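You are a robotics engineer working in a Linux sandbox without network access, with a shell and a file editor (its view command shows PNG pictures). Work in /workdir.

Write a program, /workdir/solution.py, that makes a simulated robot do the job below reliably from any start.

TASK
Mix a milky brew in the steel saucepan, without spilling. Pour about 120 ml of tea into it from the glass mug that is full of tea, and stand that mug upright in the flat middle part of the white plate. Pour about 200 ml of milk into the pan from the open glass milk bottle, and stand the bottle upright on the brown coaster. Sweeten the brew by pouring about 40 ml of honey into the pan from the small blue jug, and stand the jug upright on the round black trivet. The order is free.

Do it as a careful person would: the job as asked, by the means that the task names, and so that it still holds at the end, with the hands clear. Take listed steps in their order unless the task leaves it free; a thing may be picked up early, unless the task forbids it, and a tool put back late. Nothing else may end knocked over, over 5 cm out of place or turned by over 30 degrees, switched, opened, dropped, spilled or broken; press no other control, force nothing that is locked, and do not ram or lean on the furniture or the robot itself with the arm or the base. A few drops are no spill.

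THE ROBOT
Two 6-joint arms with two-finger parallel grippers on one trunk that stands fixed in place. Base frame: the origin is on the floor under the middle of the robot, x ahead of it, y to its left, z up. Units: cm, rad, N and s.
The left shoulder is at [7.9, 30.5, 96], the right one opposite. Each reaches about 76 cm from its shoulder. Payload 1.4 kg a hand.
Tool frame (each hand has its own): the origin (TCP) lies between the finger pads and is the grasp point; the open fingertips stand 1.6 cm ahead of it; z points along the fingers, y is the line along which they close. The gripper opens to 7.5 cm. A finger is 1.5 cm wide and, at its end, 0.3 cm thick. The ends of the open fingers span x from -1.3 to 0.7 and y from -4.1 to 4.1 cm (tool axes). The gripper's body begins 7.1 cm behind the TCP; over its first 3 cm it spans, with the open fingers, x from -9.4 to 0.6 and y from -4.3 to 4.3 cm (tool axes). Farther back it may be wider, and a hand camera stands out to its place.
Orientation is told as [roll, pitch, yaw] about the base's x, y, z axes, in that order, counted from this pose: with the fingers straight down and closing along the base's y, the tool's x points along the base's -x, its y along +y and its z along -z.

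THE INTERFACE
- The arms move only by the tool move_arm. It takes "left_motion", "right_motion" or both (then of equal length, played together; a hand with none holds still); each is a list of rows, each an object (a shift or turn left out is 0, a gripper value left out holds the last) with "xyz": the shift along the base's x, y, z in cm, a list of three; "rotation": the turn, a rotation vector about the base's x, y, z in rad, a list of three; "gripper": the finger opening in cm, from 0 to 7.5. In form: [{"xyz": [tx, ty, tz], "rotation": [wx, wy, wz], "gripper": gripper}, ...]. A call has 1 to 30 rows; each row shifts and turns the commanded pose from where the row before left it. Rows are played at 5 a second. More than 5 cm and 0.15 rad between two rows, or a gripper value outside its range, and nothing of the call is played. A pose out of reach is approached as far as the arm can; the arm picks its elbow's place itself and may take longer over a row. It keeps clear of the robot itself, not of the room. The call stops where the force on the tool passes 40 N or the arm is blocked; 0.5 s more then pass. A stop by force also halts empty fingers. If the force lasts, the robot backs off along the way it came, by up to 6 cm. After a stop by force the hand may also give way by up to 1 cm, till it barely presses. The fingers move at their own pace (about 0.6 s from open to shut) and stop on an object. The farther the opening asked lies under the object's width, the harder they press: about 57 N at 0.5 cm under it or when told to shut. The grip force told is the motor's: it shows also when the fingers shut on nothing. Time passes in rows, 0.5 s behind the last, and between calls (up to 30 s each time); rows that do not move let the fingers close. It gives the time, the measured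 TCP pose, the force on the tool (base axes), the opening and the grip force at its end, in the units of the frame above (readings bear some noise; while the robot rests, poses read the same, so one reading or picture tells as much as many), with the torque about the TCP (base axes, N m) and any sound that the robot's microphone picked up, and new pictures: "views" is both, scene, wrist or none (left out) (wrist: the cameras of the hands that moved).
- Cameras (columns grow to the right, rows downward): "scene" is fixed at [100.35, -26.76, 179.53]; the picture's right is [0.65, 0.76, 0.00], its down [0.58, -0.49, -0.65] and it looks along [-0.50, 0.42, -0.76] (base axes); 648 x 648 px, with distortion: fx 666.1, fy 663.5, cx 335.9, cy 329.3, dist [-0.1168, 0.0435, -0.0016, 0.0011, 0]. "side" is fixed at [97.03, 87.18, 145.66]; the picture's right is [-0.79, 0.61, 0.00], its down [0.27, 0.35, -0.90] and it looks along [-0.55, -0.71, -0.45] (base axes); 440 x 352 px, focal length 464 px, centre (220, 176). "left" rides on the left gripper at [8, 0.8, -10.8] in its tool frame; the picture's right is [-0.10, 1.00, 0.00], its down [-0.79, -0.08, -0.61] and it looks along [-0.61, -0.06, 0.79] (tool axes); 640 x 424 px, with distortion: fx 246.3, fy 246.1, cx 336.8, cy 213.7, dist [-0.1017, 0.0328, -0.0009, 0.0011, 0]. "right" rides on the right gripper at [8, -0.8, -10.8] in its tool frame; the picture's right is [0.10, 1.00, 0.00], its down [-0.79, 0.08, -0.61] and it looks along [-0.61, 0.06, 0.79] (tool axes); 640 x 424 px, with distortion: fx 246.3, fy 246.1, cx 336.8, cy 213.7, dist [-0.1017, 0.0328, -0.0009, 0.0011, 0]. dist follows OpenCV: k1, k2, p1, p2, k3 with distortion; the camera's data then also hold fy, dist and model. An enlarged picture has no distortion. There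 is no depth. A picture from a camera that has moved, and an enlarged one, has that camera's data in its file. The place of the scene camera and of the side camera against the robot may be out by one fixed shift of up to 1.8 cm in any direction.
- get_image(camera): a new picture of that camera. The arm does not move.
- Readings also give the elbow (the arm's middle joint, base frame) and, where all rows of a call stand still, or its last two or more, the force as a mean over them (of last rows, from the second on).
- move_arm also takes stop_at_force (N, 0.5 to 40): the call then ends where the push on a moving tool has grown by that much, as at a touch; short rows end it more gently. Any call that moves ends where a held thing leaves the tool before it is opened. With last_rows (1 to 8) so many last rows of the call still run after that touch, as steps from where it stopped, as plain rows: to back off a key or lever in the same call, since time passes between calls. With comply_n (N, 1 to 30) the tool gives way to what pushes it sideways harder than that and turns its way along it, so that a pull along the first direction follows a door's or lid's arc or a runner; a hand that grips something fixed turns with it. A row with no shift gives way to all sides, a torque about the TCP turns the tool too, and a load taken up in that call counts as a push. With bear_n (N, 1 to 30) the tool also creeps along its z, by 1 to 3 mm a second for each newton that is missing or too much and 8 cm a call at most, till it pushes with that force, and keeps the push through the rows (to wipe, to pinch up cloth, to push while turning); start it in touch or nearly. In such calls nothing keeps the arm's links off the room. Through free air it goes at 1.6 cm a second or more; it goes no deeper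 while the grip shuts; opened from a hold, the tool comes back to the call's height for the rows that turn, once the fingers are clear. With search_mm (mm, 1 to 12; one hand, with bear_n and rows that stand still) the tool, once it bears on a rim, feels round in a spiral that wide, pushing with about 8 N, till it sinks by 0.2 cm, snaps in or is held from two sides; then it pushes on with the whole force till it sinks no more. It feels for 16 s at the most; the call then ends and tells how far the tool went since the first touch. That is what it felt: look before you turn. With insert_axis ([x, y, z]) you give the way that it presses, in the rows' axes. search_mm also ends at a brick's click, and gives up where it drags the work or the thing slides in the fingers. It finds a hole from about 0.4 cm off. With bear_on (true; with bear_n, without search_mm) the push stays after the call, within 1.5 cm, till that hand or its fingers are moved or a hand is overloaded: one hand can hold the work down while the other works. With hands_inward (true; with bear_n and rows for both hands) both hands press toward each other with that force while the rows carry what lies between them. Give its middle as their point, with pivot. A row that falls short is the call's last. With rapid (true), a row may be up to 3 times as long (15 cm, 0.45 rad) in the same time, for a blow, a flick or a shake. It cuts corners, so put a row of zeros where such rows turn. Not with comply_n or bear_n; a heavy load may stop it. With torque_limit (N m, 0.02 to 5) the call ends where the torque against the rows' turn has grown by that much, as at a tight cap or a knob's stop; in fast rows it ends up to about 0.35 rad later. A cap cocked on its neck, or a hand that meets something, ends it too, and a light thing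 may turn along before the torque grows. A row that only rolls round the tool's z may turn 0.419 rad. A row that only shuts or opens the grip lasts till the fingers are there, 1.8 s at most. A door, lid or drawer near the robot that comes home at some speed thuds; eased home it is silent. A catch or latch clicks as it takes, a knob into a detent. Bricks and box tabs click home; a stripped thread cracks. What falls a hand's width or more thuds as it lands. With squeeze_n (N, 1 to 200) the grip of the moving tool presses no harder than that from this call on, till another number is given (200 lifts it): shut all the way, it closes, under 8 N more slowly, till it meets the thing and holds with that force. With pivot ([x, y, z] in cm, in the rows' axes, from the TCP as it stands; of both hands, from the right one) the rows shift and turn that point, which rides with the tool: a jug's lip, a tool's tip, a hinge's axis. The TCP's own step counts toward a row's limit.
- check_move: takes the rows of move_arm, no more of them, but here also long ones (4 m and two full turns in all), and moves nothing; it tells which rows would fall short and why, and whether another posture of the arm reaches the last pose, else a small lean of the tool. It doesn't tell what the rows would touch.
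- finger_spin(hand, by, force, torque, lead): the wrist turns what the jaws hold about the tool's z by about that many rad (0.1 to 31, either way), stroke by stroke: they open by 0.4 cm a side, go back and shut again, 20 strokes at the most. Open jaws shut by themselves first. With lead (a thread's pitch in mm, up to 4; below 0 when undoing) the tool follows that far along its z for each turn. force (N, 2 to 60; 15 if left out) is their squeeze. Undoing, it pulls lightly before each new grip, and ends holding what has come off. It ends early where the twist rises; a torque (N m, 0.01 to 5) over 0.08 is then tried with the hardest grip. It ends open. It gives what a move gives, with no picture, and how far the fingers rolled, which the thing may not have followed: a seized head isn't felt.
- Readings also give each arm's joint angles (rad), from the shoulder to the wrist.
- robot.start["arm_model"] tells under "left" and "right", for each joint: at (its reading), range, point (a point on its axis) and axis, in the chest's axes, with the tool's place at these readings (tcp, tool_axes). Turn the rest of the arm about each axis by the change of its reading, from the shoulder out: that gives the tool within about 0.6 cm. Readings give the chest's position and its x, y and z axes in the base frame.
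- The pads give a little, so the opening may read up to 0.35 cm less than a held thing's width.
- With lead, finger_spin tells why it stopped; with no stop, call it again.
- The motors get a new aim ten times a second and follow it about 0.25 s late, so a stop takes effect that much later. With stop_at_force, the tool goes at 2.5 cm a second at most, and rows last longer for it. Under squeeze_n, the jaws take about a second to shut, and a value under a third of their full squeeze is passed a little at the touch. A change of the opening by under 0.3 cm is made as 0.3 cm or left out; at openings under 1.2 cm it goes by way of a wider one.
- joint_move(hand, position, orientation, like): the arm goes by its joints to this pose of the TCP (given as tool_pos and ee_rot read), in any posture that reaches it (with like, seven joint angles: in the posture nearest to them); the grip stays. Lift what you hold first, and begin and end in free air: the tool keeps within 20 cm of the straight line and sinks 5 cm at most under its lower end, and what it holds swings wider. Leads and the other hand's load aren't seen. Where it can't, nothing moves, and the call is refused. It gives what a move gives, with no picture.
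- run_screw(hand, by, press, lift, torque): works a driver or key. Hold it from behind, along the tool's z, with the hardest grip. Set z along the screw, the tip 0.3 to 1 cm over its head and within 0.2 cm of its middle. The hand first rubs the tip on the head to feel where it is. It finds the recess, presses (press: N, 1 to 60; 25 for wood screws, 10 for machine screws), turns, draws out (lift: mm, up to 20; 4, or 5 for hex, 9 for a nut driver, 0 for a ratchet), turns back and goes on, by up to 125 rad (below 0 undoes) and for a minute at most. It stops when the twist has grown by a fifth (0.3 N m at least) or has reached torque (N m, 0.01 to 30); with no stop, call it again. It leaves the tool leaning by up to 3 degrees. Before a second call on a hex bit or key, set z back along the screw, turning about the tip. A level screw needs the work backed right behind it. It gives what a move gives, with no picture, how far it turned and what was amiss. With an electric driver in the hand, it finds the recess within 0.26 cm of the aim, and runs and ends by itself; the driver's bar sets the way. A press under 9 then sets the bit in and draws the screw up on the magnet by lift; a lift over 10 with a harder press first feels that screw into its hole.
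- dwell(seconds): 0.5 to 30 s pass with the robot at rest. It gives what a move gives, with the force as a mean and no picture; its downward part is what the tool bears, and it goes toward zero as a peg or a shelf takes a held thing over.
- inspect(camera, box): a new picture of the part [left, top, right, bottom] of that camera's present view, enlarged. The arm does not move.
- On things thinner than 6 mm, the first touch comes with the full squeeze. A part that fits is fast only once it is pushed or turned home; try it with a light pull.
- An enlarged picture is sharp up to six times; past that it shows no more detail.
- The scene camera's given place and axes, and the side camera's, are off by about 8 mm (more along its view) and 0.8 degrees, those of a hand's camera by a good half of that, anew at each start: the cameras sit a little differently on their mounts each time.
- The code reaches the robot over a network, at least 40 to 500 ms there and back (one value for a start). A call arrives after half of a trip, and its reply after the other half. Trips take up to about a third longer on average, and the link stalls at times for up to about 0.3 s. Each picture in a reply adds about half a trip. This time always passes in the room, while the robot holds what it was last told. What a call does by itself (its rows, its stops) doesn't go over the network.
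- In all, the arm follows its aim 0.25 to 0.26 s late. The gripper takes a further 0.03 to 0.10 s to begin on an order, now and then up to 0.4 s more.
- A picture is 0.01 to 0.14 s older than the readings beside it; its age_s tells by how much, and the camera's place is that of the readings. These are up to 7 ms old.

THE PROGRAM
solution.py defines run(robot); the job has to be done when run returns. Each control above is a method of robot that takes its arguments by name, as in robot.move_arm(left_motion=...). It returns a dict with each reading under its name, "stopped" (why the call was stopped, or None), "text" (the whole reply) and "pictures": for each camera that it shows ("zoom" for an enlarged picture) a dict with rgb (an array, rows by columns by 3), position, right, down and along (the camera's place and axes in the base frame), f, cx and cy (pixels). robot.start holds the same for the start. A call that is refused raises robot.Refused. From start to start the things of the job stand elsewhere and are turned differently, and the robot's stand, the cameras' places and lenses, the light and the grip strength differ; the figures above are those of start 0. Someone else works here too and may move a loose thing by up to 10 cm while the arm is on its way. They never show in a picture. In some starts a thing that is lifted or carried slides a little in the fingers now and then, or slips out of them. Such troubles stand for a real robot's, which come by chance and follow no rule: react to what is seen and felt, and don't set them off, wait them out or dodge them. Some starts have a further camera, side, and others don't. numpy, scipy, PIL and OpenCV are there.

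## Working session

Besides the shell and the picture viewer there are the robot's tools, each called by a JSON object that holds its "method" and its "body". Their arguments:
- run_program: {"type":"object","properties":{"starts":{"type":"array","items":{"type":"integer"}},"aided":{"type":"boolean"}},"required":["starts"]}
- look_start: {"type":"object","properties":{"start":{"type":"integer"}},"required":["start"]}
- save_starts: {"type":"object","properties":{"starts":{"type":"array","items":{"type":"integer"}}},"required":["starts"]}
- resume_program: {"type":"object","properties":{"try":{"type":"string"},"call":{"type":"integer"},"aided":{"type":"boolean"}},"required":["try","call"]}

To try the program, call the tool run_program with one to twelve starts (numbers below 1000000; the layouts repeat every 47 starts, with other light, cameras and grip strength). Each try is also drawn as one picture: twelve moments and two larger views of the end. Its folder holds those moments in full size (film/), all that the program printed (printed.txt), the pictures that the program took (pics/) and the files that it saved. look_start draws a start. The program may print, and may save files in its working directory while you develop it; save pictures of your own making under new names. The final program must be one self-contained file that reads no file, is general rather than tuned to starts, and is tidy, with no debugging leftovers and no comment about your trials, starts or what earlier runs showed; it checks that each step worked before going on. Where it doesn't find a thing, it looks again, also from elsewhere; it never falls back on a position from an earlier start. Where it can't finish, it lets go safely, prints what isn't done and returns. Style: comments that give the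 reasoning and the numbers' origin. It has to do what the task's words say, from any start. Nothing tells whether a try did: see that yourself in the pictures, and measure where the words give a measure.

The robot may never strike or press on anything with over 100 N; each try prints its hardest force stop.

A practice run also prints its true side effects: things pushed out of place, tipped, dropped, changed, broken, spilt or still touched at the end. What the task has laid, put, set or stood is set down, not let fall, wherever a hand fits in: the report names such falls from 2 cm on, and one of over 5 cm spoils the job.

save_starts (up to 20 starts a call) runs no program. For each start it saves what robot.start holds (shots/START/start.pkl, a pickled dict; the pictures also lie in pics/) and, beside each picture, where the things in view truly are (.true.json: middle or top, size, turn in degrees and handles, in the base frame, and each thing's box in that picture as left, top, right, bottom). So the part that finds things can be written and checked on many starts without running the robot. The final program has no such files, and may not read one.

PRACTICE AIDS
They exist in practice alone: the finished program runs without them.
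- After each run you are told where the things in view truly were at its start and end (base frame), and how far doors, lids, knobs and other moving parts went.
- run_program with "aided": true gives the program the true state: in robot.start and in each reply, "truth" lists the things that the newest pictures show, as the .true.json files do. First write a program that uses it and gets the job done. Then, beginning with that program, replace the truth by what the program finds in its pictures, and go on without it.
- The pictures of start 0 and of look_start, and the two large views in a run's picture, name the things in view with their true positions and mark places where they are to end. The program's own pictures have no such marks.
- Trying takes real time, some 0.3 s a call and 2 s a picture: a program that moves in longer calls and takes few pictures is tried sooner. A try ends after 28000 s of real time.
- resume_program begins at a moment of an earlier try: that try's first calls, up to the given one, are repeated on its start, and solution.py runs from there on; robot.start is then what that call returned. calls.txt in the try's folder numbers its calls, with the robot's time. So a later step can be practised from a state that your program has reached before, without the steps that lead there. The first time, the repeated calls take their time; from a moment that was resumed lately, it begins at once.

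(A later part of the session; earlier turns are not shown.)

```bash
cd /workdir; ls . src dev; wc -l src/*.py; cat src/a_head.py src/b_arm.py
```

```text
.:
dev
pics
runs
shots
solution.py
src
start0
viz

dev:
build.sh
common.py
common3.py
ed.py
lib0.py
mk.sh
mont.py
o1.txt
o2.txt
p1.py
p2.py
p3.py
p4.py
p5.py
p6.py
rect.py
show.py
sol.py
sol_old.py
spy.py
t1.py
t10.py
t2.py
t3.py
t4.py
t5.py
t6.py
t7.py
t8.py
t9.py
truthmap.py
vis0.py

src:
a_head.py
b_arm.py
c_shapes.py
d_vision.py
e_plan.py
f_robot.py
g_cook.py
   98 src/a_head.py
  146 src/b_arm.py
  221 src/c_shapes.py
  324 src/d_vision.py
  275 src/e_plan.py
  154 src/f_robot.py
   86 src/g_cook.py
 1304 total
"""Pours tea, milk and honey into the saucepan and stands each vessel on its mat."""

import itertools
from typing import NamedTuple

import cv2
import numpy as np
from scipy.integrate import cumulative_trapezoid
from scipy.interpolate import PchipInterpolator
from scipy.ndimage import distance_transform_edt
from scipy.optimize import least_squares
from scipy.spatial.transform import Rotation, Slerp

DEG = np.pi / 180
UP = np.array([0.0, 0.0, 1.0])
COUNTER = 90.0  # height of the worktop, cm


class Trouble(Exception):
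    """A step did not work out."""


# ---------------------------------------------------------------- geometry

def unit(v):
    return v / (np.linalg.norm(v, axis=-1, keepdims=True) + 1e-12)


def turn(axis, angle=1.0):
    """Rotation matrices about `axis` by `angle` times its length (both may be arrays)."""
    vec = np.asarray(axis, float) * np.asarray(angle, float)[..., None]
    return Rotation.from_rotvec(vec.reshape(-1, 3)).as_matrix().reshape(vec.shape + (3,))


def turn_vector(R):
    return Rotation.from_matrix(R).as_rotvec()


def heading(azimuth):
    a = np.asarray(azimuth, float)
    return np.stack([np.cos(a), np.sin(a), 0 * a], -1)


def azimuth_of(v):
    return np.arctan2(v[..., 1], v[..., 0])


def wrap(angle):
    return (angle + np.pi) % (2 * np.pi) - np.pi


def spline(points, count):
    """`count` evenly spaced points on a smooth curve through the given ones."""
    points = np.array(points, float)
    run = np.r_[0, np.cumsum(np.linalg.norm(np.diff(points, axis=0), axis=1))]
    return PchipInterpolator(run, points)(np.linspace(0, run[-1], count))


class Pose(NamedTuple):
    """Position and axes of a frame; either may hold a stack of them."""
    p: np.ndarray
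    R: np.ndarray

    def __matmul__(self, other):
        return Pose(self.p + (self.R @ other.p[..., None])[..., 0], self.R @ other.R)

    def inverse(self):
        back = np.swapaxes(self.R, -1, -2)
        return Pose(-(back @ self.p[..., None])[..., 0], back)

    def carry(self, points):
        """Points (n, 3) of this frame in the outer one."""
        return self.p[..., None, :] + points @ np.swapaxes(self.R, -1, -2)

    def shifted(self, by):
        return Pose(self.p + by, self.R)

    def full(self):
        """The same with both members spread to one stack shape."""
        shape = np.broadcast_shapes(self.p.shape[:-1], self.R.shape[:-2])
        return Pose(np.broadcast_to(self.p, shape + (3,)), np.broadcast_to(self.R, shape + (3, 3)))

    def at(self, index):
        p, R = self.full()
        return Pose(p[index], R[index])


def upright(position, yaw=0.0):
    return Pose(np.asarray(position, float), turn(UP, yaw))


def chain(*paths):
    """Poses and stacks of poses joined into one stack."""
    paths = [path.full() for path in paths]
    return Pose(np.vstack([path.p.reshape(-1, 3) for path in paths]),
                np.vstack([path.R.reshape(-1, 3, 3) for path in paths]))


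# ---------------------------------------------------------------- the arm's build
# Lengths and limits are those of robot.start["arm_model"] with its joints turned to zero.

SIDE = {"left": 1.0, "right": -1.0}
UPPER_ARM, FOREARM, FOREARM_BEND, WRIST_LINK = 26.4, 25.22, 0.240, 7.4
WRIST = np.array([-4.4, 0.0, -16.63])  # where the last two joint axes cross, tool frame
LIMITS = np.array([[-2.5, -1.536, 0.035, -1.536, -1.536, -2.059],
                   [2.5, 2.059, 3.054, 1.536, 1.536, 2.059]])
STIFFNESS = np.array([8000, 8000, 8000, 1000, 1000, 1000])  # N cm per rad, measured under load
OPEN = 7.5
PARKED = 75 * DEG  # an idle arm swings this far outward, where it hides nothing


def shoulder(hand):
    """The point of the first joint's axis at shoulder height."""
    return np.array([6.0, 30.0 * SIDE[hand], 96.0])


def tool_axes(azimuth, pitch):
    """Fingers toward `azimuth`, `pitch` below the level, closing level, camera underneath."""
    return turn(UP, azimuth) @ turn([0, 1, 0], np.pi / 2 + pitch)


def joint_angles(hand, tool):
    """Inverse kinematics; out of reach, the arm is stretched toward the pose."""
    p, R = tool.full()
    wrist = p + R @ WRIST - shoulder(hand)
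    swing = azimuth_of(wrist)
    M = turn(UP, -swing) @ R
    pitch = np.arctan2(M[..., 0, 2], M[..., 2, 2]) % (2 * np.pi)
    x = np.hypot(wrist[..., 0], wrist[..., 1]) - 2 - WRIST_LINK * np.sin(pitch)
    z = wrist[..., 2] - WRIST_LINK * np.cos(pitch)
    bend = np.arccos(np.clip((x * x + z * z - UPPER_ARM ** 2 - FOREARM ** 2) / (2 * UPPER_ARM * FOREARM), -1, 1))
    lift = np.arctan2(x, z) - np.arctan2(FOREARM * np.sin(bend), UPPER_ARM + FOREARM * np.cos(bend))
    elbow = bend + FOREARM_BEND
    return np.stack([swing, lift, elbow, pitch - lift - elbow, np.arcsin(np.clip(-M[..., 1, 2], -1, 1)),
                     np.arctan2(M[..., 1, 0], M[..., 1, 1])], -1)


def joint_places(hand, angles):
    """The elbow, the first joint of the wrist, and the point where its last two axes cross."""
    slants = np.cumsum(angles[..., 1:4], -1) - [0, FOREARM_BEND, 0]
    outward = heading(angles[..., :1])
    links = outward * np.sin(slants)[..., None] + UP * np.cos(slants)[..., None]
    return shoulder(hand) + 2 * outward + np.cumsum(links * [[UPPER_ARM], [FOREARM], [WRIST_LINK]], -2)


def tool_pose(hand, angles):
    """Forward kinematics."""
    R = turn(UP, angles[..., 0]) @ turn([0, 1, 0], angles[..., 1:4].sum(-1))
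    R = R @ turn([1, 0, 0], angles[..., 4]) @ turn(UP, angles[..., 5])
    return Pose(joint_places(hand, angles)[..., 2, :] - R @ WRIST, R)


def sag(hand, tool, centre):
    """By how much each joint gives under 1 N that hangs at `centre` (tool frame)."""
    tool, angles = tool.full(), joint_angles(hand, tool)
    elbow, wrist, cross = np.moveaxis(joint_places(hand, angles), -2, 0)
    across, first = heading(angles[..., 0] + np.pi / 2), shoulder(hand) + 2 * heading(angles[..., 0])
    axes = np.stack([0 * across + UP, across, across, across, np.cross(across, unit(cross - wrist)), tool.R[..., 2]], -2)
    levers = (tool.p + tool.R @ centre)[..., None, :] - np.stack([first, first, elbow, wrist, cross, cross], -2)
    return -np.cross(axes, levers)[..., 2] / STIFFNESS


def posture(hand, tool):
    """The room left to the arm's limits (cm; below zero the pose is out of reach), and the
    centres of balls that cover the arm from the wrist to the shoulder."""
    angles = joint_angles(hand, tool)
    elbow, wrist, cross = np.moveaxis(joint_places(hand, angles), -2, 0)
    missed = np.linalg.norm(tool.p + tool.R @ WRIST - cross, axis=-1)
    stretch = np.linalg.norm(wrist - shoulder(hand) - 2 * heading(angles[..., 0]), axis=-1) + missed
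    # A joint's room counts as the way that a point 22 cm from its axis could still go. With the
    # wrist under 9 cm from the first axis, that joint would have to whip round.
    room = np.minimum.reduce([22 * np.minimum(angles - LIMITS[0], LIMITS[1] - angles).min(-1),
                              1.5 * (UPPER_ARM + FOREARM - stretch),
                              np.linalg.norm((cross - shoulder(hand))[..., :2], axis=-1) - 9])
    yaw_motor = cross + 6 * np.cross(unit(cross - wrist), heading(angles[..., 0] + np.pi / 2))
    balls = [yaw_motor] + [wrist + (elbow - wrist) * t for t in np.linspace(0, 1, 6)]
    balls += [elbow + (shoulder(hand) - elbow) * t for t in (0.25, 0.5, 0.75)]
    return room, np.stack(balls, -2)


ARM_BALL = 3.8  # radius of those balls


def hand_balls(hand, opening):
    """Balls (x, y, z, radius; tool frame) that cover the hand, measured in pictures of it.
    The fingers are triangular plates that thicken from 0.3 cm at the tip to 2.3 cm."""
    balls = []
    for z, top, thick in [(1.2, -0.7, 0.4), (0, -1.8, 0.5), (-1.2, -2.7, 0.7), (-2.4, -3.5, 1.1),
                          (-3.8, -4.9, 1.6), (-5.8, -8.5, 2.3)]:
        r = thick / 2
        for x in np.linspace(0.7 - r, top + r, int((0.7 - top) / (1 + r)) + 2):
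            balls += [(x, side * (opening / 2 + r), z, r) for side in (-1, 1)]
    balls += [(x, y, -8.1, 1.0) for x in np.linspace(-0.4, -8.4, 5) for y in np.linspace(-3.3, 3.3, 5)]
    balls += [(-4.4, 0, z, 3.0) for z in (-11.5, -14.5, -17.5, -20.5)]
    balls += [(x, 0.09 * x * SIDE[hand], -11.9, 0.7) for x in (0, 1.6, 3.2, 4.8, 6.4)]  # camera stalk
    balls += [(8.65, 0.8 * SIDE[hand], -11.6, 1.5)]  # camera
    return np.array(balls)


def sweep(hand, start, end, count=12):
    """Tool poses from `start` to `end` on an arc about the shoulder. Two poses that hold a
    vessel upright differ by a turn about the vertical, so it stays upright between them."""
    t = np.linspace(0, 1, count)
    polar, axes = [], []
    for pose in (start, end):
        wrist = pose.p + pose.R @ WRIST - shoulder(hand)
        polar.append(np.array([azimuth_of(wrist), np.hypot(*wrist[:2]), wrist[2]]))
        axes.append(turn(UP, -polar[-1][0]) @ pose.R)
    swing, radius, height = (polar[0] + (polar[1] - polar[0]) * t[:, None]).T
    R = turn(UP, swing) @ turn(turn_vector(axes[1] @ axes[0].T), t) @ axes[0]
    return Pose(shoulder(hand) + heading(swing) * radius[:, None] + UP * height[:, None] - R @ WRIST, R)


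def line(start, end, count=6):
    """Tool poses on the straight line from `start` to `end`."""
    t = np.linspace(0, 1, count)
    return Pose(start.p + (end.p - start.p) * t[:, None], turn(turn_vector(end.R @ start.R.T), t) @ start.R)


def placed(balls, pose):
    """Balls (x, y, z, radius) of a frame in the outer one."""
    centres = pose.carry(balls[:, :3])
    return np.concatenate([centres, np.broadcast_to(balls[:, 3:], centres.shape[:-1] + (1,))], -1)


def arm_screens(hand, tool, opening):
    """Balls that hide what the arm hides, grown a little to close the gaps between them."""
    links = posture(hand, tool)[1]
    links = np.concatenate([links, np.full(links.shape[:-1] + (1,), ARM_BALL + 1)], -1)
    return np.concatenate([links, placed(hand_balls(hand, opening) + [0, 0, 0, 0.45], tool)], -2)


def hanging(hand, swing):
    """The arm folded behind the worktop's edge with its fingers down, swung outward by `swing`."""
    swing *= SIDE[hand]
    return Pose(shoulder(hand) + 20 * heading(swing) + 4 * UP, tool_axes(swing, 90 * DEG))


def lookout(hand):
    """High over the worktop's edge, from where the hand's camera overlooks all within reach."""
    swing = -8 * DEG * SIDE[hand]
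    return Pose(shoulder(hand) + 24 * heading(swing) + 18 * UP, tool_axes(swing, 52 * DEG))
```

```bash
cd /workdir; cat src/c_shapes.py
```

```text
# ---------------------------------------------------------------- the things' shapes

def circle(z, radius, count):
    return heading((np.arange(count) + 0.5) * 2 * np.pi / count) * radius + z * UP


class Shape:
    """A body of revolution about z, with its origin under its foot and its handle toward x.

    wall:   (z, radius) up the outside.
    rings:  edges that run round it, as (z, radius, roundness, part). The edge is the outline of a
            torus with that minor radius: its outer one, or its inner one if the value is negative.
            `part` tells whether "all" of it shows or only the "near" or "far" half.
    handle: (radius, z) along the handle's middle; `girth` is its half thickness and half width.
    spout:  how far the rim is drawn out opposite the handle, and over what angle.
    inside: (z, radius) up the cavity.
    patch:  (z, radius) of circles that lie in its plainly coloured part.
    colour: that part's usual colour and how much it varies, as View.colour tells it.
    """

    def __init__(self, wall, rings, patch, colour, glass=False, flat=False,
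                 handle=None, girth=None, spout=None, inside=None):
        self.wall, self.rings, self.glass, self.flat = spline(wall, 40), rings, glass, flat
        self.patch, self.colour = np.vstack([circle(z, r, 7) for z, r in patch]), np.array(colour)
        self.handle = None if handle is None else spline(handle, 20)
        self.girth, self.spout = girth, spout
        self.inside = None if inside is None else spline(inside, 60)
        self.height = max([self.wall[-1, 0]] + [z + abs(round_) for z, _, round_, _ in rings])
        self.width = self.wall[:, 1].max()
        self.centre = 0.36 * self.height * UP  # of gravity, about half full
        self._distances = self._distance_table()

    def radius(self, z):
        return np.interp(z, *self.wall.T)

    def _distance_table(self):
        """Signed distance to the body over (radius, z), in steps of 1 mm."""
        r, z = np.meshgrid(np.arange(0, 30, 0.1), np.arange(0, 40, 0.1), indexing="ij")
        solid = (r <= self.radius(z)) & (z <= self.height)
        return (distance_transform_edt(~solid) - distance_transform_edt(solid)) * 0.1

    def handle_gap(self, points):
        """Distance of points (in the shape's frame) from the handle."""
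        if self.handle is None:
            return np.full(points.shape[:-1], 99.0)
        thick, wide = self.girth
        flat = ((points[..., None, ::2] - self.handle) ** 2).sum(-1).min(-1)
        return np.sqrt(flat + np.maximum(np.abs(points[..., 1]) - (wide - thick), 0) ** 2) - thick

    def body_gap(self, points):
        i = np.minimum(np.hypot(points[..., 0], points[..., 1]) * 10 + 0.5, 299).astype(int)
        return self._distances[i, np.clip(points[..., 2] * 10 + 0.5, 0, 399).astype(int)]

    def gap(self, points):
        gap = self.body_gap(points)
        if self.handle is not None:
            near = (np.abs(points[..., 1]) < 9) & (points[..., 0] > 0)
            gap[near] = np.minimum(gap[near], self.handle_gap(points[near]))
        return gap

    def balls(self):
        """Points of the surface, about 2 cm apart, in the form of hand_balls."""
        heights = np.linspace(0, self.height, int(self.height / 2) + 2)
        points = np.vstack([circle(z, self.radius(z), int(3 * self.radius(z))) for z in heights])
        balls = np.c_[points, np.zeros(len(points))]
        if self.handle is not None:
            balls = np.vstack([balls, [(r, 0, z, self.girth[1]) for r, z in self.handle[1::2]]])
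        return balls

    def outline(self, eye, body=True, handle=True):
        """Points and tangents of the edges seen from `eye`, all in the shape's frame."""
        parts = []
        if body:
            parts += ([] if self.flat else self._sides(eye)) + [self._ring(eye, *ring) for ring in self.rings]
        if handle and self.handle is not None:
            middle = np.insert(self.handle, 1, 0, axis=1)
            along = unit(np.gradient(middle, axis=0))
            across = unit(np.cross(along, middle - eye))
            half = np.hypot(self.girth[0] * np.hypot(across[:, 0], across[:, 2]), self.girth[1] * across[:, 1])
            parts += [(middle + side * half[:, None] * across, along) for side in (-1, 1)]
        points, tangents = (np.vstack(column) for column in zip(*parts))
        seen = np.ones(len(points), bool)
        if not self.flat:
            rays = points[:, None] + unit(eye - points)[:, None] * np.arange(0.5, 20, 0.5)[:, None]
            hidden = ((self.body_gap(rays) < -0.25) & (rays[..., 2] > 0)).any(1)
            from_above = (points[:, 2] > self.height - 0.6) & (eye[2] > self.height)
            seen = ~hidden | from_above | (self.glass & (points[:, 2] > self.height - 2.5))
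        self.last_groups = np.concatenate([np.full(len(a), i) for i, (a, b) in enumerate(parts)])[seen]  # DEV
        return points[seen], unit(tangents[seen])

    def _sides(self, eye):
        """The two lines along which sight grazes the wall."""
        # As many points as keep them about as far apart in the picture as those of the rings.
        length = np.ptp(self.wall[:, 0]) * np.hypot(*eye[:2]) / np.linalg.norm(eye - self.height / 2 * UP)
        z = np.linspace(*self.wall[[0, -1], 0], int(9 * length / self.width) + 2)
        r, slope = self.radius(z), (self.radius(z + 0.1) - self.radius(z - 0.1)) / 0.2
        cosine = (r + slope * (eye[2] - z)) / np.hypot(*eye[:2])
        z, r, slope, cosine = (column[np.abs(cosine) < 0.97] for column in (z, r, slope, cosine))
        parts = []
        for side in (-1, 1):
            out = heading(azimuth_of(eye) + side * np.arccos(cosine))
            points = out * r[:, None] + z[:, None] * UP
            plain = (z < self.height - 2.3) | (out[:, 0] > -0.6) | (self.spout is None)
            parts.append((points[plain], np.cross(out - slope[:, None] * UP, points - eye)[plain]))
        return parts

    def _ring(self, eye, z, r, roundness, part):
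        points = circle(z, r, int(56 * r / self.width))
        if self.spout and z > self.height / 2:
            points[:, :2] *= 1 + self.spout_bulge(azimuth_of(points))[:, None] / r
        along = np.roll(points, -1, 0) - np.roll(points, 1, 0)
        across = unit(np.cross(along, eye - points)) * np.sign(eye[2] - z)
        near = points[:, :2] @ eye[:2] > r * r
        shown = {"all": near | True, "near": near, "far": ~near}[part]
        return (points + roundness * across)[shown], along[shown]

    def volume(self, level):
        """What the cavity holds up to that level, ml."""
        z, r = self.inside.T
        return np.interp(level, z, cumulative_trapezoid(np.pi * r ** 2, z, initial=0))

    def retained(self, tilts, lip):
        """What stays in it at those tilts toward the lip: in each slice, the part of the circle
        that lies below the level plane through the lip."""
        z, r = self.inside.T
        edge = np.clip((np.hypot(*lip[:2]) - (lip[2] - z) / np.tan(np.asarray(tilts))[..., None]) / r, -1, 1)
        return np.trapezoid(r ** 2 * (np.arccos(edge) - edge * np.sqrt(1 - edge ** 2)), z)

    def lip(self, azimuth):
        """The point of the rim that way."""
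        z, r = self.inside[-1]
        return heading(azimuth) * (r + self.spout_bulge(azimuth)) + z * UP

    def spout_bulge(self, azimuth):
        out, angle = self.spout or (0, 1)
        return out * np.exp(-(wrap(azimuth - np.pi) / angle) ** 2)


SHAPES = {
    "mug": Shape(
        wall=[(0.3, 3.2), (3, 3.18), (5, 3.22), (8, 3.42), (10, 3.68), (11.9, 4.0)],
        rings=[(11.95, 3.86, 0.14, "all"), (0.3, 2.9, 0.3, "near")], glass=True,
        patch=[(2, 1.8), (4, 1.8), (6, 1.8)], colour=[(-0.65, 0.07, -0.02), (0.25, 0.14, 0.05)],
        handle=[(3.9, 9.4), (5.4, 9.45), (6.0, 9.0), (5.8, 7.3), (4.95, 5.5), (3.5, 4.7)], girth=(0.4, 0.6),
        inside=[(0.6, 2.9), (3, 2.92), (5, 2.96), (8, 3.16), (10, 3.42), (12.1, 3.75)]),
    "bottle": Shape(
        wall=[(0.8, 3.6), (8, 3.6), (10.1, 3.38), (13.2, 2.62), (16.3, 1.88), (18.6, 1.85)],
        rings=[(18.6, 1.65, 0.2, "all"), (17.1, 1.9, 0.12, "near"), (7.9, 3.6, 0.0, "near"), (0.7, 2.9, 0.7, "near")],
        glass=True,
        patch=[(9.0, 1.2), (9.7, 2.0)], colour=[(0.42, -0.15, 0.04), (0.2, 0.09, 0.04)],
        inside=[(0.6, 3.0), (1.2, 3.35), (8, 3.35), (10.1, 3.13), (13.2, 2.37), (16.3, 1.6), (18.8, 1.5)]),
    "jug": Shape(
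        wall=[(0.4, 2.8), (1.5, 3.3), (3.4, 3.75), (5.5, 3.42), (7.75, 2.98), (9.7, 3.08)],
        rings=[(9.8, 2.92, 0.17, "all"), (0.4, 2.35, 0.4, "near")], spout=(0.85, 0.42),
        patch=[(1.5, 2.2), (3, 2.8), (5, 2.2)], colour=[(-0.55, -0.62, -0.08), (0.45, 0.17, 0.06)],
        handle=[(3.3, 8.25), (4.6, 8.7), (6.2, 8.1), (7.08, 6.4), (6.5, 4.5), (5.2, 3.1), (4, 2.6)], girth=(0.43, 0.62),
        inside=[(0.5, 2.5), (1.5, 2.97), (3.4, 3.42), (5.5, 3.1), (7.75, 2.66), (10, 2.78)]),
    "pan": Shape(
        wall=[(1.0, 8.2), (2, 8.5), (4, 8.65), (8.2, 8.8)], rings=[(8.6, 9.33, 0.07, "all"), (8.3, 9.0, -0.3, "all")],
        patch=[(8, 4), (8, 7)], colour=[(-0.25, -0.16, 0.02), (0.5, 0.09, 0.04)],
        handle=[(9.3, 7.5), (13.3, 8.7), (16, 9.6), (20, 10.6), (27, 11.5)], girth=(0.85, 1.2)),
    "plate": Shape(
        wall=[(0, 6), (1.7, 10)], rings=[(1.75, 9.85, 0.15, "all")], flat=True,
        patch=[(1.2, 6), (1.5, 8.5)], colour=[(0.29, -0.08, -0.01), (0.14, 0.07, 0.04)]),
    "coaster": Shape(
        wall=[(0, 5), (0.6, 5)], rings=[(0.5, 4.9, 0.1, "far"), (0.1, 4.9, 0.1, "near")], flat=True,
        patch=[(0.6, 2.5), (0.6, 4)], colour=[(-0.06, 0.33, 0.07), (0.25, 0.09, 0.04)]),
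    "trivet": Shape(
        wall=[(0, 8.5), (1.8, 8.5)], rings=[(1.4, 8.1, 0.4, "all")], flat=True,
        patch=[(1.7, 5), (1.7, 6.5), (1.7, 7.7)], colour=[(-0.42, -0.12, -0.01), (0.22, 0.08, 0.04)]),
}


class Grip(NamedTuple):
    """A way to grip a vessel across its axis."""
    height: float
    short: float    # how far the grasp point stays short of the axis
    pitches: tuple  # of the fingers below the level, degrees
    handles: tuple  # angles from the fingers' direction round to the vessel's handle, degrees
    ways: tuple     # (back, up) from where the open hand may come, and to where it may leave
    pours: tuple    # angles from the fingers' direction round to the lip; empty if it can't pour


class Job(NamedTuple):
    liquid: str
    millilitres: float
    mat: str
    seat: float      # height at which the vessel stands on its mat
    leeway: float    # how far from the mat's middle it may be put
    empty: float     # the vessel's own weight, N
    density: float   # N per ml
    usual: float     # about how much it holds at first, ml
    steepest: float  # the largest tilt that the pour may need, degrees
    throw: float     # how far the stream may have arced beyond the lip when it passes the pan's rim
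    grips: tuple

    def weight(self, volume=None):
        return self.empty + self.density * (self.usual if volume is None else volume)


# Mug and bottle pour to the side of the fingers: the wrist rolls, which costs no reach, and the
# weight bears on the pads instead of twisting between them.
SIDEWAYS = (90, -90, 72, -72, 58, -58)
JOBS = {
    # The jug's handle is in the way of such a grip. It is taken from above with its spout toward the
    # hand's camera, which then looks into it, and pours by raising the fingers. So steep a hand
    # doesn't reach far, so the jug is taken anew by a flat grip on its neck for the trivet.
    "jug": Job("honey", 40, "trivet", 1.8, 3.0, 2.2, 0.0139, 160, 75, 0.5, (
        Grip(8.5, 0.0, (80, 74), (0, 12, -12), ((1.0, 5.5), (7.0, 2.0)), (180,)),
        Grip(8.5, 0.0, (70, 55), (0, 30, -30, 180, 150, -150), ((2.5, 6.0),), ()),
        Grip(8.4, 0.0, (12, 18, 26), (0, 25, -25, 180, 160, -160), ((9.0, 3.0), (7.0, 6.0), (3.0, 7.0)), ()))),
    # The mug's rim is wider than the hand opens, so the hand passes under it, with the handle between
    # the fingers or away from them. It stops short of the axis, or the handle would meet the palm.
    "mug": Job("tea", 120, "plate", 0.8, 0.0, 2.2, 0.0098, 205, 80, 2.5, (
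        Grip(6.0, 0.5, (26, 30), (180, 170, -170, 160, -160, 0, 20, -20, 40, -40), ((8.5, 2.0), (7.5, 0.5)), SIDEWAYS),)),
    # The bottle is gripped on its shoulder, as its body is within 0.3 cm of the hand's opening.
    "bottle": Job("milk", 200, "coaster", 0.6, 0.0, 3.8, 0.0101, 355, 94, 2.5, (
        Grip(10.8, 0.3, (22, 26, 30), tuple(range(-170, 181, 10)), ((9.0, 3.0), (7.5, 1.0)), SIDEWAYS),)),
}
```

```bash
cd /workdir; cat src/e_plan.py
```

```text
# ---------------------------------------------------------------- planning

AMPLE = 3.0   # clearances are followed up to this, cm
ENOUGH = 2.2  # more than this makes a plan no better: the map is good to 0.7 cm, the hand to 0.5
AZIMUTHS = np.arange(-170, 181, 10) * DEG


def things_gap(things, points, radii):
    """Least distance of each set of balls (..., n, 3) from the things."""
    gap = np.full(points.shape[:-2], AMPLE)
    for name, pose in things.items():
        gap = np.minimum(gap, (SHAPES[name].gap((points - pose.p) @ pose.R) - radii).min(-1))
    return gap


def without(things, *names):
    return {name: pose for name, pose in things.items() if name not in names}


class Mover:
    """One hand, with or without a vessel in it; `hold` is the vessel's pose in the tool frame."""

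    def __init__(self, hand, vessel=None, hold=None, opening=OPEN):
        self.hand, self.vessel, self.hold = hand, vessel, hold
        self.balls = hand_balls(hand, opening)
        self.load = None if vessel is None else SHAPES[vessel].balls()

    def clearance(self, tools, things, resting_on=None):
        """For each way (the last axis of the stack `tools`): its least room to the arm's limits,
        the worktop and the things. If the way ends with the load standing, `resting_on` lists what
        it may touch besides the worktop, and it may come ever nearer to its neighbours."""
        tools = tools.full()
        room, arm = posture(self.hand, tools)
        room = np.minimum(room.min(-1), AMPLE)
        live = room > 0
        tools, arm = tools.at(live), arm[live]
        points = tools.carry(self.balls[:, :3])
        gaps = [things_gap(things, arm, ARM_BALL), things_gap(things, points, self.balls[:, 3]),
                1.5 * (points[..., 2] - self.balls[:, 3] - COUNTER).min(-1)]
        if self.vessel:
            points = (tools @ self.hold).carry(self.load[:, :3])
            gap = things_gap(without(things, *resting_on or ()), points, self.load[:, 3])
            if resting_on is None:
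                gaps += [gap, points[..., 2].min(-1) - COUNTER]
            else:
                gaps.append(gap + np.linspace(0, 1.5, gap.shape[-1]))
        room = np.array(room)
        room[live] = np.minimum(room[live], np.minimum.reduce(gaps).min(-1))
        return room

    def overload(self, tools):
        """The cost of postures in which the load bends the hand down far. From about 15 degrees
        on, friction included, the robot takes itself for blocked and lets the hand sink."""
        give = sag(self.hand, tools, self.hold.carry(SHAPES[self.vessel].centre[None])[0])
        bent = JOBS[self.vessel].weight() * np.hypot(give[..., 1:4].sum(-1), give[..., 4])
        return 0.5 * np.maximum(bent / DEG - 11.5, 0)

    def tool_for(self, vessel_pose):
        return vessel_pose @ self.hold.inverse()

    def route(self, start, end, things):
        """The way from `start` to `end` that keeps clear best: direct, or lifted and drawn in."""
        ends = min(self.clearance(chain(start, end), things), 2.5)
        best, best_room = None, -np.inf
        for rise, draw in [(0, 0), (4, 0), (8, 0), (8, 6), (13, 0), (13, 6), (13, 14), (19, 6), (19, 14), (25, 14)]:
            level = min(start.p[2], end.p[2]) + rise
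            stops = [start]
            for pose in (start, end):
                inward = unit((shoulder(self.hand) - pose.p) * [1, 1, 0])
                inward *= np.clip(np.linalg.norm(pose.p - shoulder(self.hand)) - 50, 0, draw)
                stops.append(pose.shifted(max(level - pose.p[2], 0) * UP + inward))
            stops = stops + [end] if rise else [start, end]
            legs = [sweep(self.hand, a, b, 8 + int(np.linalg.norm(b.p - a.p) / 2)) for a, b in zip(stops, stops[1:])]
            room = self.clearance(chain(*legs), things)
            if room > best_room:
                best, best_room = legs, room
            if room > ends - 0.2:
                break
        return best, best_room


def slides(tools, offsets, count=4):
    """Straight ways that end at `tools` and begin `offsets` (back, up) from them."""
    tools = tools.full()
    shift = -heading(azimuth_of(tools.R[..., 2])) * offsets[0] + UP * offsets[1]
    return Pose(tools.p[..., None, :] + shift[..., None, :] * np.linspace(1, 0, count)[:, None],
                tools.R[..., None, :, :])


def strain(hand, tools):
    """How far the fingers point away from the arm's own direction (rad); ties go to the least."""
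    return np.abs(wrap(azimuth_of(tools.R[..., 2]) - azimuth_of(tools.p - shoulder(hand))))


class Grasp(NamedTuple):
    hand: str
    vessel: str
    grip: Grip
    hold: Pose  # the vessel's pose in the tool frame

    def mover(self):
        return Mover(self.hand, self.vessel, self.hold, 2 * SHAPES[self.vessel].radius(self.grip.height))

    def snugness(self):
        """Clearance between the vessel's handle and the hand, on the way in and when shut."""
        tool, gaps = self.hold.inverse(), []
        for mover, way in [(Mover(self.hand), slides(tool, self.grip.ways[0], 8)), (self.mover(), tool)]:
            gaps.append((SHAPES[self.vessel].handle_gap(way.carry(mover.balls[:, :3])) - mover.balls[:, 3]).min())
        return min(gaps)


def all_grasps(vessel):
    grasps = []
    for hand, grip in itertools.product(SIDE, JOBS[vessel].grips):
        for pitch, handle in itertools.product(grip.pitches, grip.handles):
            tool = Pose(np.array([-grip.short, 0, grip.height]), tool_axes(0, pitch * DEG))
            grasps.append(Grasp(hand, vessel, grip, tool.inverse() @ upright(np.zeros(3), handle * DEG)))
    return [grasp for grasp in grasps if grasp.snugness() > 0.3]


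LIFTS = ((0.0, 4.0), (4.0, 3.5), (0.0, 2.5))  # (back, up) to where a vessel is lifted, and from where it is set down


class Stand(NamedTuple):
    """Taking a vessel from a place, or putting it there."""
    worth: float  # mainly the least clearance, cm
    pose: Pose
    lift: tuple
    way: tuple


def rate_stands(grasp, poses, things, resting_on=()):
    """The worth of the grasp at each of the vessel's poses, with the best lift and way there."""
    mover, rest = grasp.mover(), without(things, grasp.vessel)
    tools = mover.tool_for(poses)
    lifts = np.minimum([mover.clearance(slides(tools, lift), rest, resting_on) for lift in LIFTS], ENOUGH)
    ways = np.minimum([Mover(grasp.hand).clearance(slides(tools, way), rest) for way in grasp.grip.ways], ENOUGH)
    worth = np.minimum(lifts.max(0), ways.max(0)) - 0.2 * strain(grasp.hand, tools) - mover.overload(tools)
    return worth, lifts.argmax(0), ways.argmax(0)


def best_stand(grasp, poses, things, resting_on=(), cost=0.0):
    poses = chain(poses)
    worth, lift, way = rate_stands(grasp, poses, things, resting_on)
    i = (worth - cost).argmax()
    return Stand(float((worth - cost)[i]), poses.at(i), LIFTS[lift[i]], grasp.grip.ways[way[i]])


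def all_ways_round(places):
    """A vessel at each of the places, turned every way."""
    return chain(upright(places[:, None], AZIMUTHS))


def plan_on_mat(grasp, things):
    """The best way to stand the vessel on its mat."""
    job = JOBS[grasp.vessel]
    middle = things[job.mat].p + job.seat * UP
    offsets = np.vstack([np.zeros((1, 3))] + [circle(0, job.leeway * k, 8) for k in (0.5, 1) if job.leeway])
    poses = all_ways_round(middle + offsets)
    return best_stand(grasp, poses, things, [job.mat], 0.15 * np.linalg.norm(poses.p - middle, axis=1))


class Pour(NamedTuple):
    """Tilting a vessel over the pan."""
    worth: float
    lip: np.ndarray    # the point of its rim that the liquid leaves by, in its own frame
    toward: float      # azimuth of the stream
    tilts: np.ndarray
    places: np.ndarray  # of the lip at those tilts

    def vessel_at(self, tilt):
        toward, index = np.asarray(self.toward), np.interp(tilt, self.tilts, np.arange(len(self.tilts)))
        R = turn(np.cross(UP, heading(toward)), tilt) @ turn(UP, toward - azimuth_of(self.lip))
        shares = np.maximum(1 - np.abs(np.asarray(index)[..., None] - np.arange(len(self.tilts))), 0)
        return Pose(shares @ self.places - R @ self.lip, R)


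DRY = 35 * DEG  # up to this tilt nothing runs out of any of the vessels
LANDING = 5.2   # the stream stays this near the pan's middle; the pan's inside radius is 8.7 cm


def lip_heights(shape, lip, tilts):
    """The lowest heights of the lip at which the vessel stays 2.2 cm above the pan's rim."""
    pan, toward = SHAPES["pan"], unit(lip * [1, 1, 0])
    points = (shape.balls()[:, :3] - lip) @ np.swapaxes(turn(np.cross(UP, toward), tilts), -1, -2)
    over_pan = np.hypot(points[..., 0], points[..., 1]) < pan.width + 5
    return pan.height + 2.2 + np.where(over_pan, -points[..., 2], 0.5).max(-1).clip(0.5)


def stream_gap(grasp, lip, tilts):
    """How far the middle of the falling stream stays from the hand."""
    pour = Pour(0, lip, 0.0, tilts, np.zeros((len(tilts), 3)))
    mover = grasp.mover()
    balls = placed(mover.balls, mover.tool_for(pour.vessel_at(tilts)))
    stream = grid([0], [0], -np.arange(10))
    return (np.linalg.norm(balls[..., None, :3] - stream, axis=-1) - balls[..., 3:]).min()


def plan_pour(grasp, things):
    """The best way to tilt the vessel over the pan. A weak flow clings to the wall and drips from
    the foot, so the lip goes past the pan's middle, as far as the stream's arc allows."""
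    shape, job, mover = SHAPES[grasp.vessel], JOBS[grasp.vessel], grasp.mover()
    pan, rest, toward = things["pan"].p, without(things, grasp.vessel), AZIMUTHS[:, None]
    inward = unit((shoulder(grasp.hand) - pan) * [1, 1, 0])
    # A steep hand can't hold the jug upright over the pan: it comes there tilted a little already.
    starts = [(0, 0)] + ([(15, 0), (15, 8), (15, 16)] if shape.spout else [])  # first tilt, and how far drawn in
    best = Pour(-np.inf, *[None] * 4)
    for side, (first, drawn) in itertools.product(grasp.grip.pours, starts):
        lip = shape.lip(np.pi if shape.spout else azimuth_of(grasp.hold.R[2]) + side * DEG)
        tilts = np.r_[np.linspace(first * DEG, DRY, 4)[:-1], np.linspace(DRY, job.steepest * DEG, 6)]
        # The farther a grip's own lip is from its first choice, the more the weight twists the grip.
        cost = 0.008 * abs(abs(side) - abs(grasp.grip.pours[0])) + 0.01 * (first + drawn)
        cost += 0.6 * max(2.5 - stream_gap(grasp, lip, tilts[-3:]), 0)
        for nearer, higher in itertools.product((0, 2, 3.5), (0, 2.5)):
            if ENOUGH - cost - 0.12 * nearer - 0.1 * higher < best.worth:
                continue
            ahead = nearer * heading(toward) @ inward
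            past = min(np.sqrt(LANDING ** 2 - nearer ** 2) - job.throw, 2.5) - np.maximum(ahead, 0)
            places = pan + (lip_heights(shape, lip, tilts) + higher)[:, None] * UP + past[..., None] * heading(toward)
            places = places + (nearer + drawn * np.interp(tilts, tilts[[0, 3]], [1, 0]))[:, None] * inward
            tools = mover.tool_for(Pour(0, lip, toward, tilts, places).vessel_at(tilts))
            worth = np.minimum(mover.clearance(tools, rest), ENOUGH) - 0.2 * strain(grasp.hand, tools).mean(-1)
            worth -= cost + 0.12 * nearer + 0.1 * higher + mover.overload(tools).max(-1)
            i = worth.argmax()
            if worth[i] > best.worth:
                best = Pour(float(worth[i]), lip, AZIMUTHS[i], tilts, places[i])
    return best


class Errand(NamedTuple):
    """What to do with one grasp: pour or not, and where to put the vessel (None: on its mat)."""
    worth: float
    grasp: Grasp
    pours: bool
    rest_at: Pose = None


REGRASP = 0.5  # what another grasp costs, in cm of clearance


def plan_errand(vessel, things, to_pour, spots, bonus=lambda grasp: 0.0):
    """The first errand of the best chain of up to three that gets the vessel poured and on its mat.
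    Between them it may rest at `spots`. A chain is worth as much as its tightest step."""
    grasps, mat = all_grasps(vessel), [JOBS[vessel].mat]
    takes = np.array([best_stand(grasp, things[vessel], things, mat).worth + bonus(grasp) for grasp in grasps])
    if SHAPES[vessel].handle is None:  # then all grasps of one hand and pitch are alike once it is lifted
        count = len(JOBS[vessel].grips[0].handles)
        keep = takes.reshape(-1, count).argmax(1) + np.arange(0, len(takes), count)
        grasps, takes = [grasps[i] for i in keep], takes[keep]
    ends = np.array([plan_on_mat(grasp, things).worth for grasp in grasps])
    pours = np.array([plan_pour(grasp, things).worth if to_pour else np.inf for grasp in grasps])
    direct = np.minimum.reduce([takes, pours, ends]) + 0.02 * takes
    best = Errand(direct.max(), grasps[direct.argmax()], to_pour)
    if best.worth > ENOUGH - 2 * REGRASP:
        return best

    rests = all_ways_round(spots)
    stands = np.array([rate_stands(grasp, rests, things)[0] for grasp in grasps])
    stands -= 0.005 * np.linalg.norm(rests.p - things[vessel].p, axis=1)

    def onward(limits):
        """For each rest, the worth of going on from there by a grasp that is worth `limits` after."""
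        return np.minimum(stands, limits[:, None]).max(0) - REGRASP

    poured = onward(ends)
    poured = np.maximum(poured, onward(np.minimum(stands, poured).max(1)))
    unpoured = onward(np.minimum(pours, np.maximum(ends, np.minimum(stands, poured).max(1))))
    for pouring, firsts, later in [(to_pour, np.minimum(takes, pours), poured), (False, takes, unpoured)]:
        worth = np.minimum(np.minimum(firsts[:, None], stands) - REGRASP, later) + 0.02 * (firsts[:, None] + stands + later)
        i, j = np.unravel_index(worth.argmax(), worth.shape)
        if worth[i, j] > best.worth:
            best = Errand(worth[i, j], grasps[i], pouring, rests.at(j))
    return best
```

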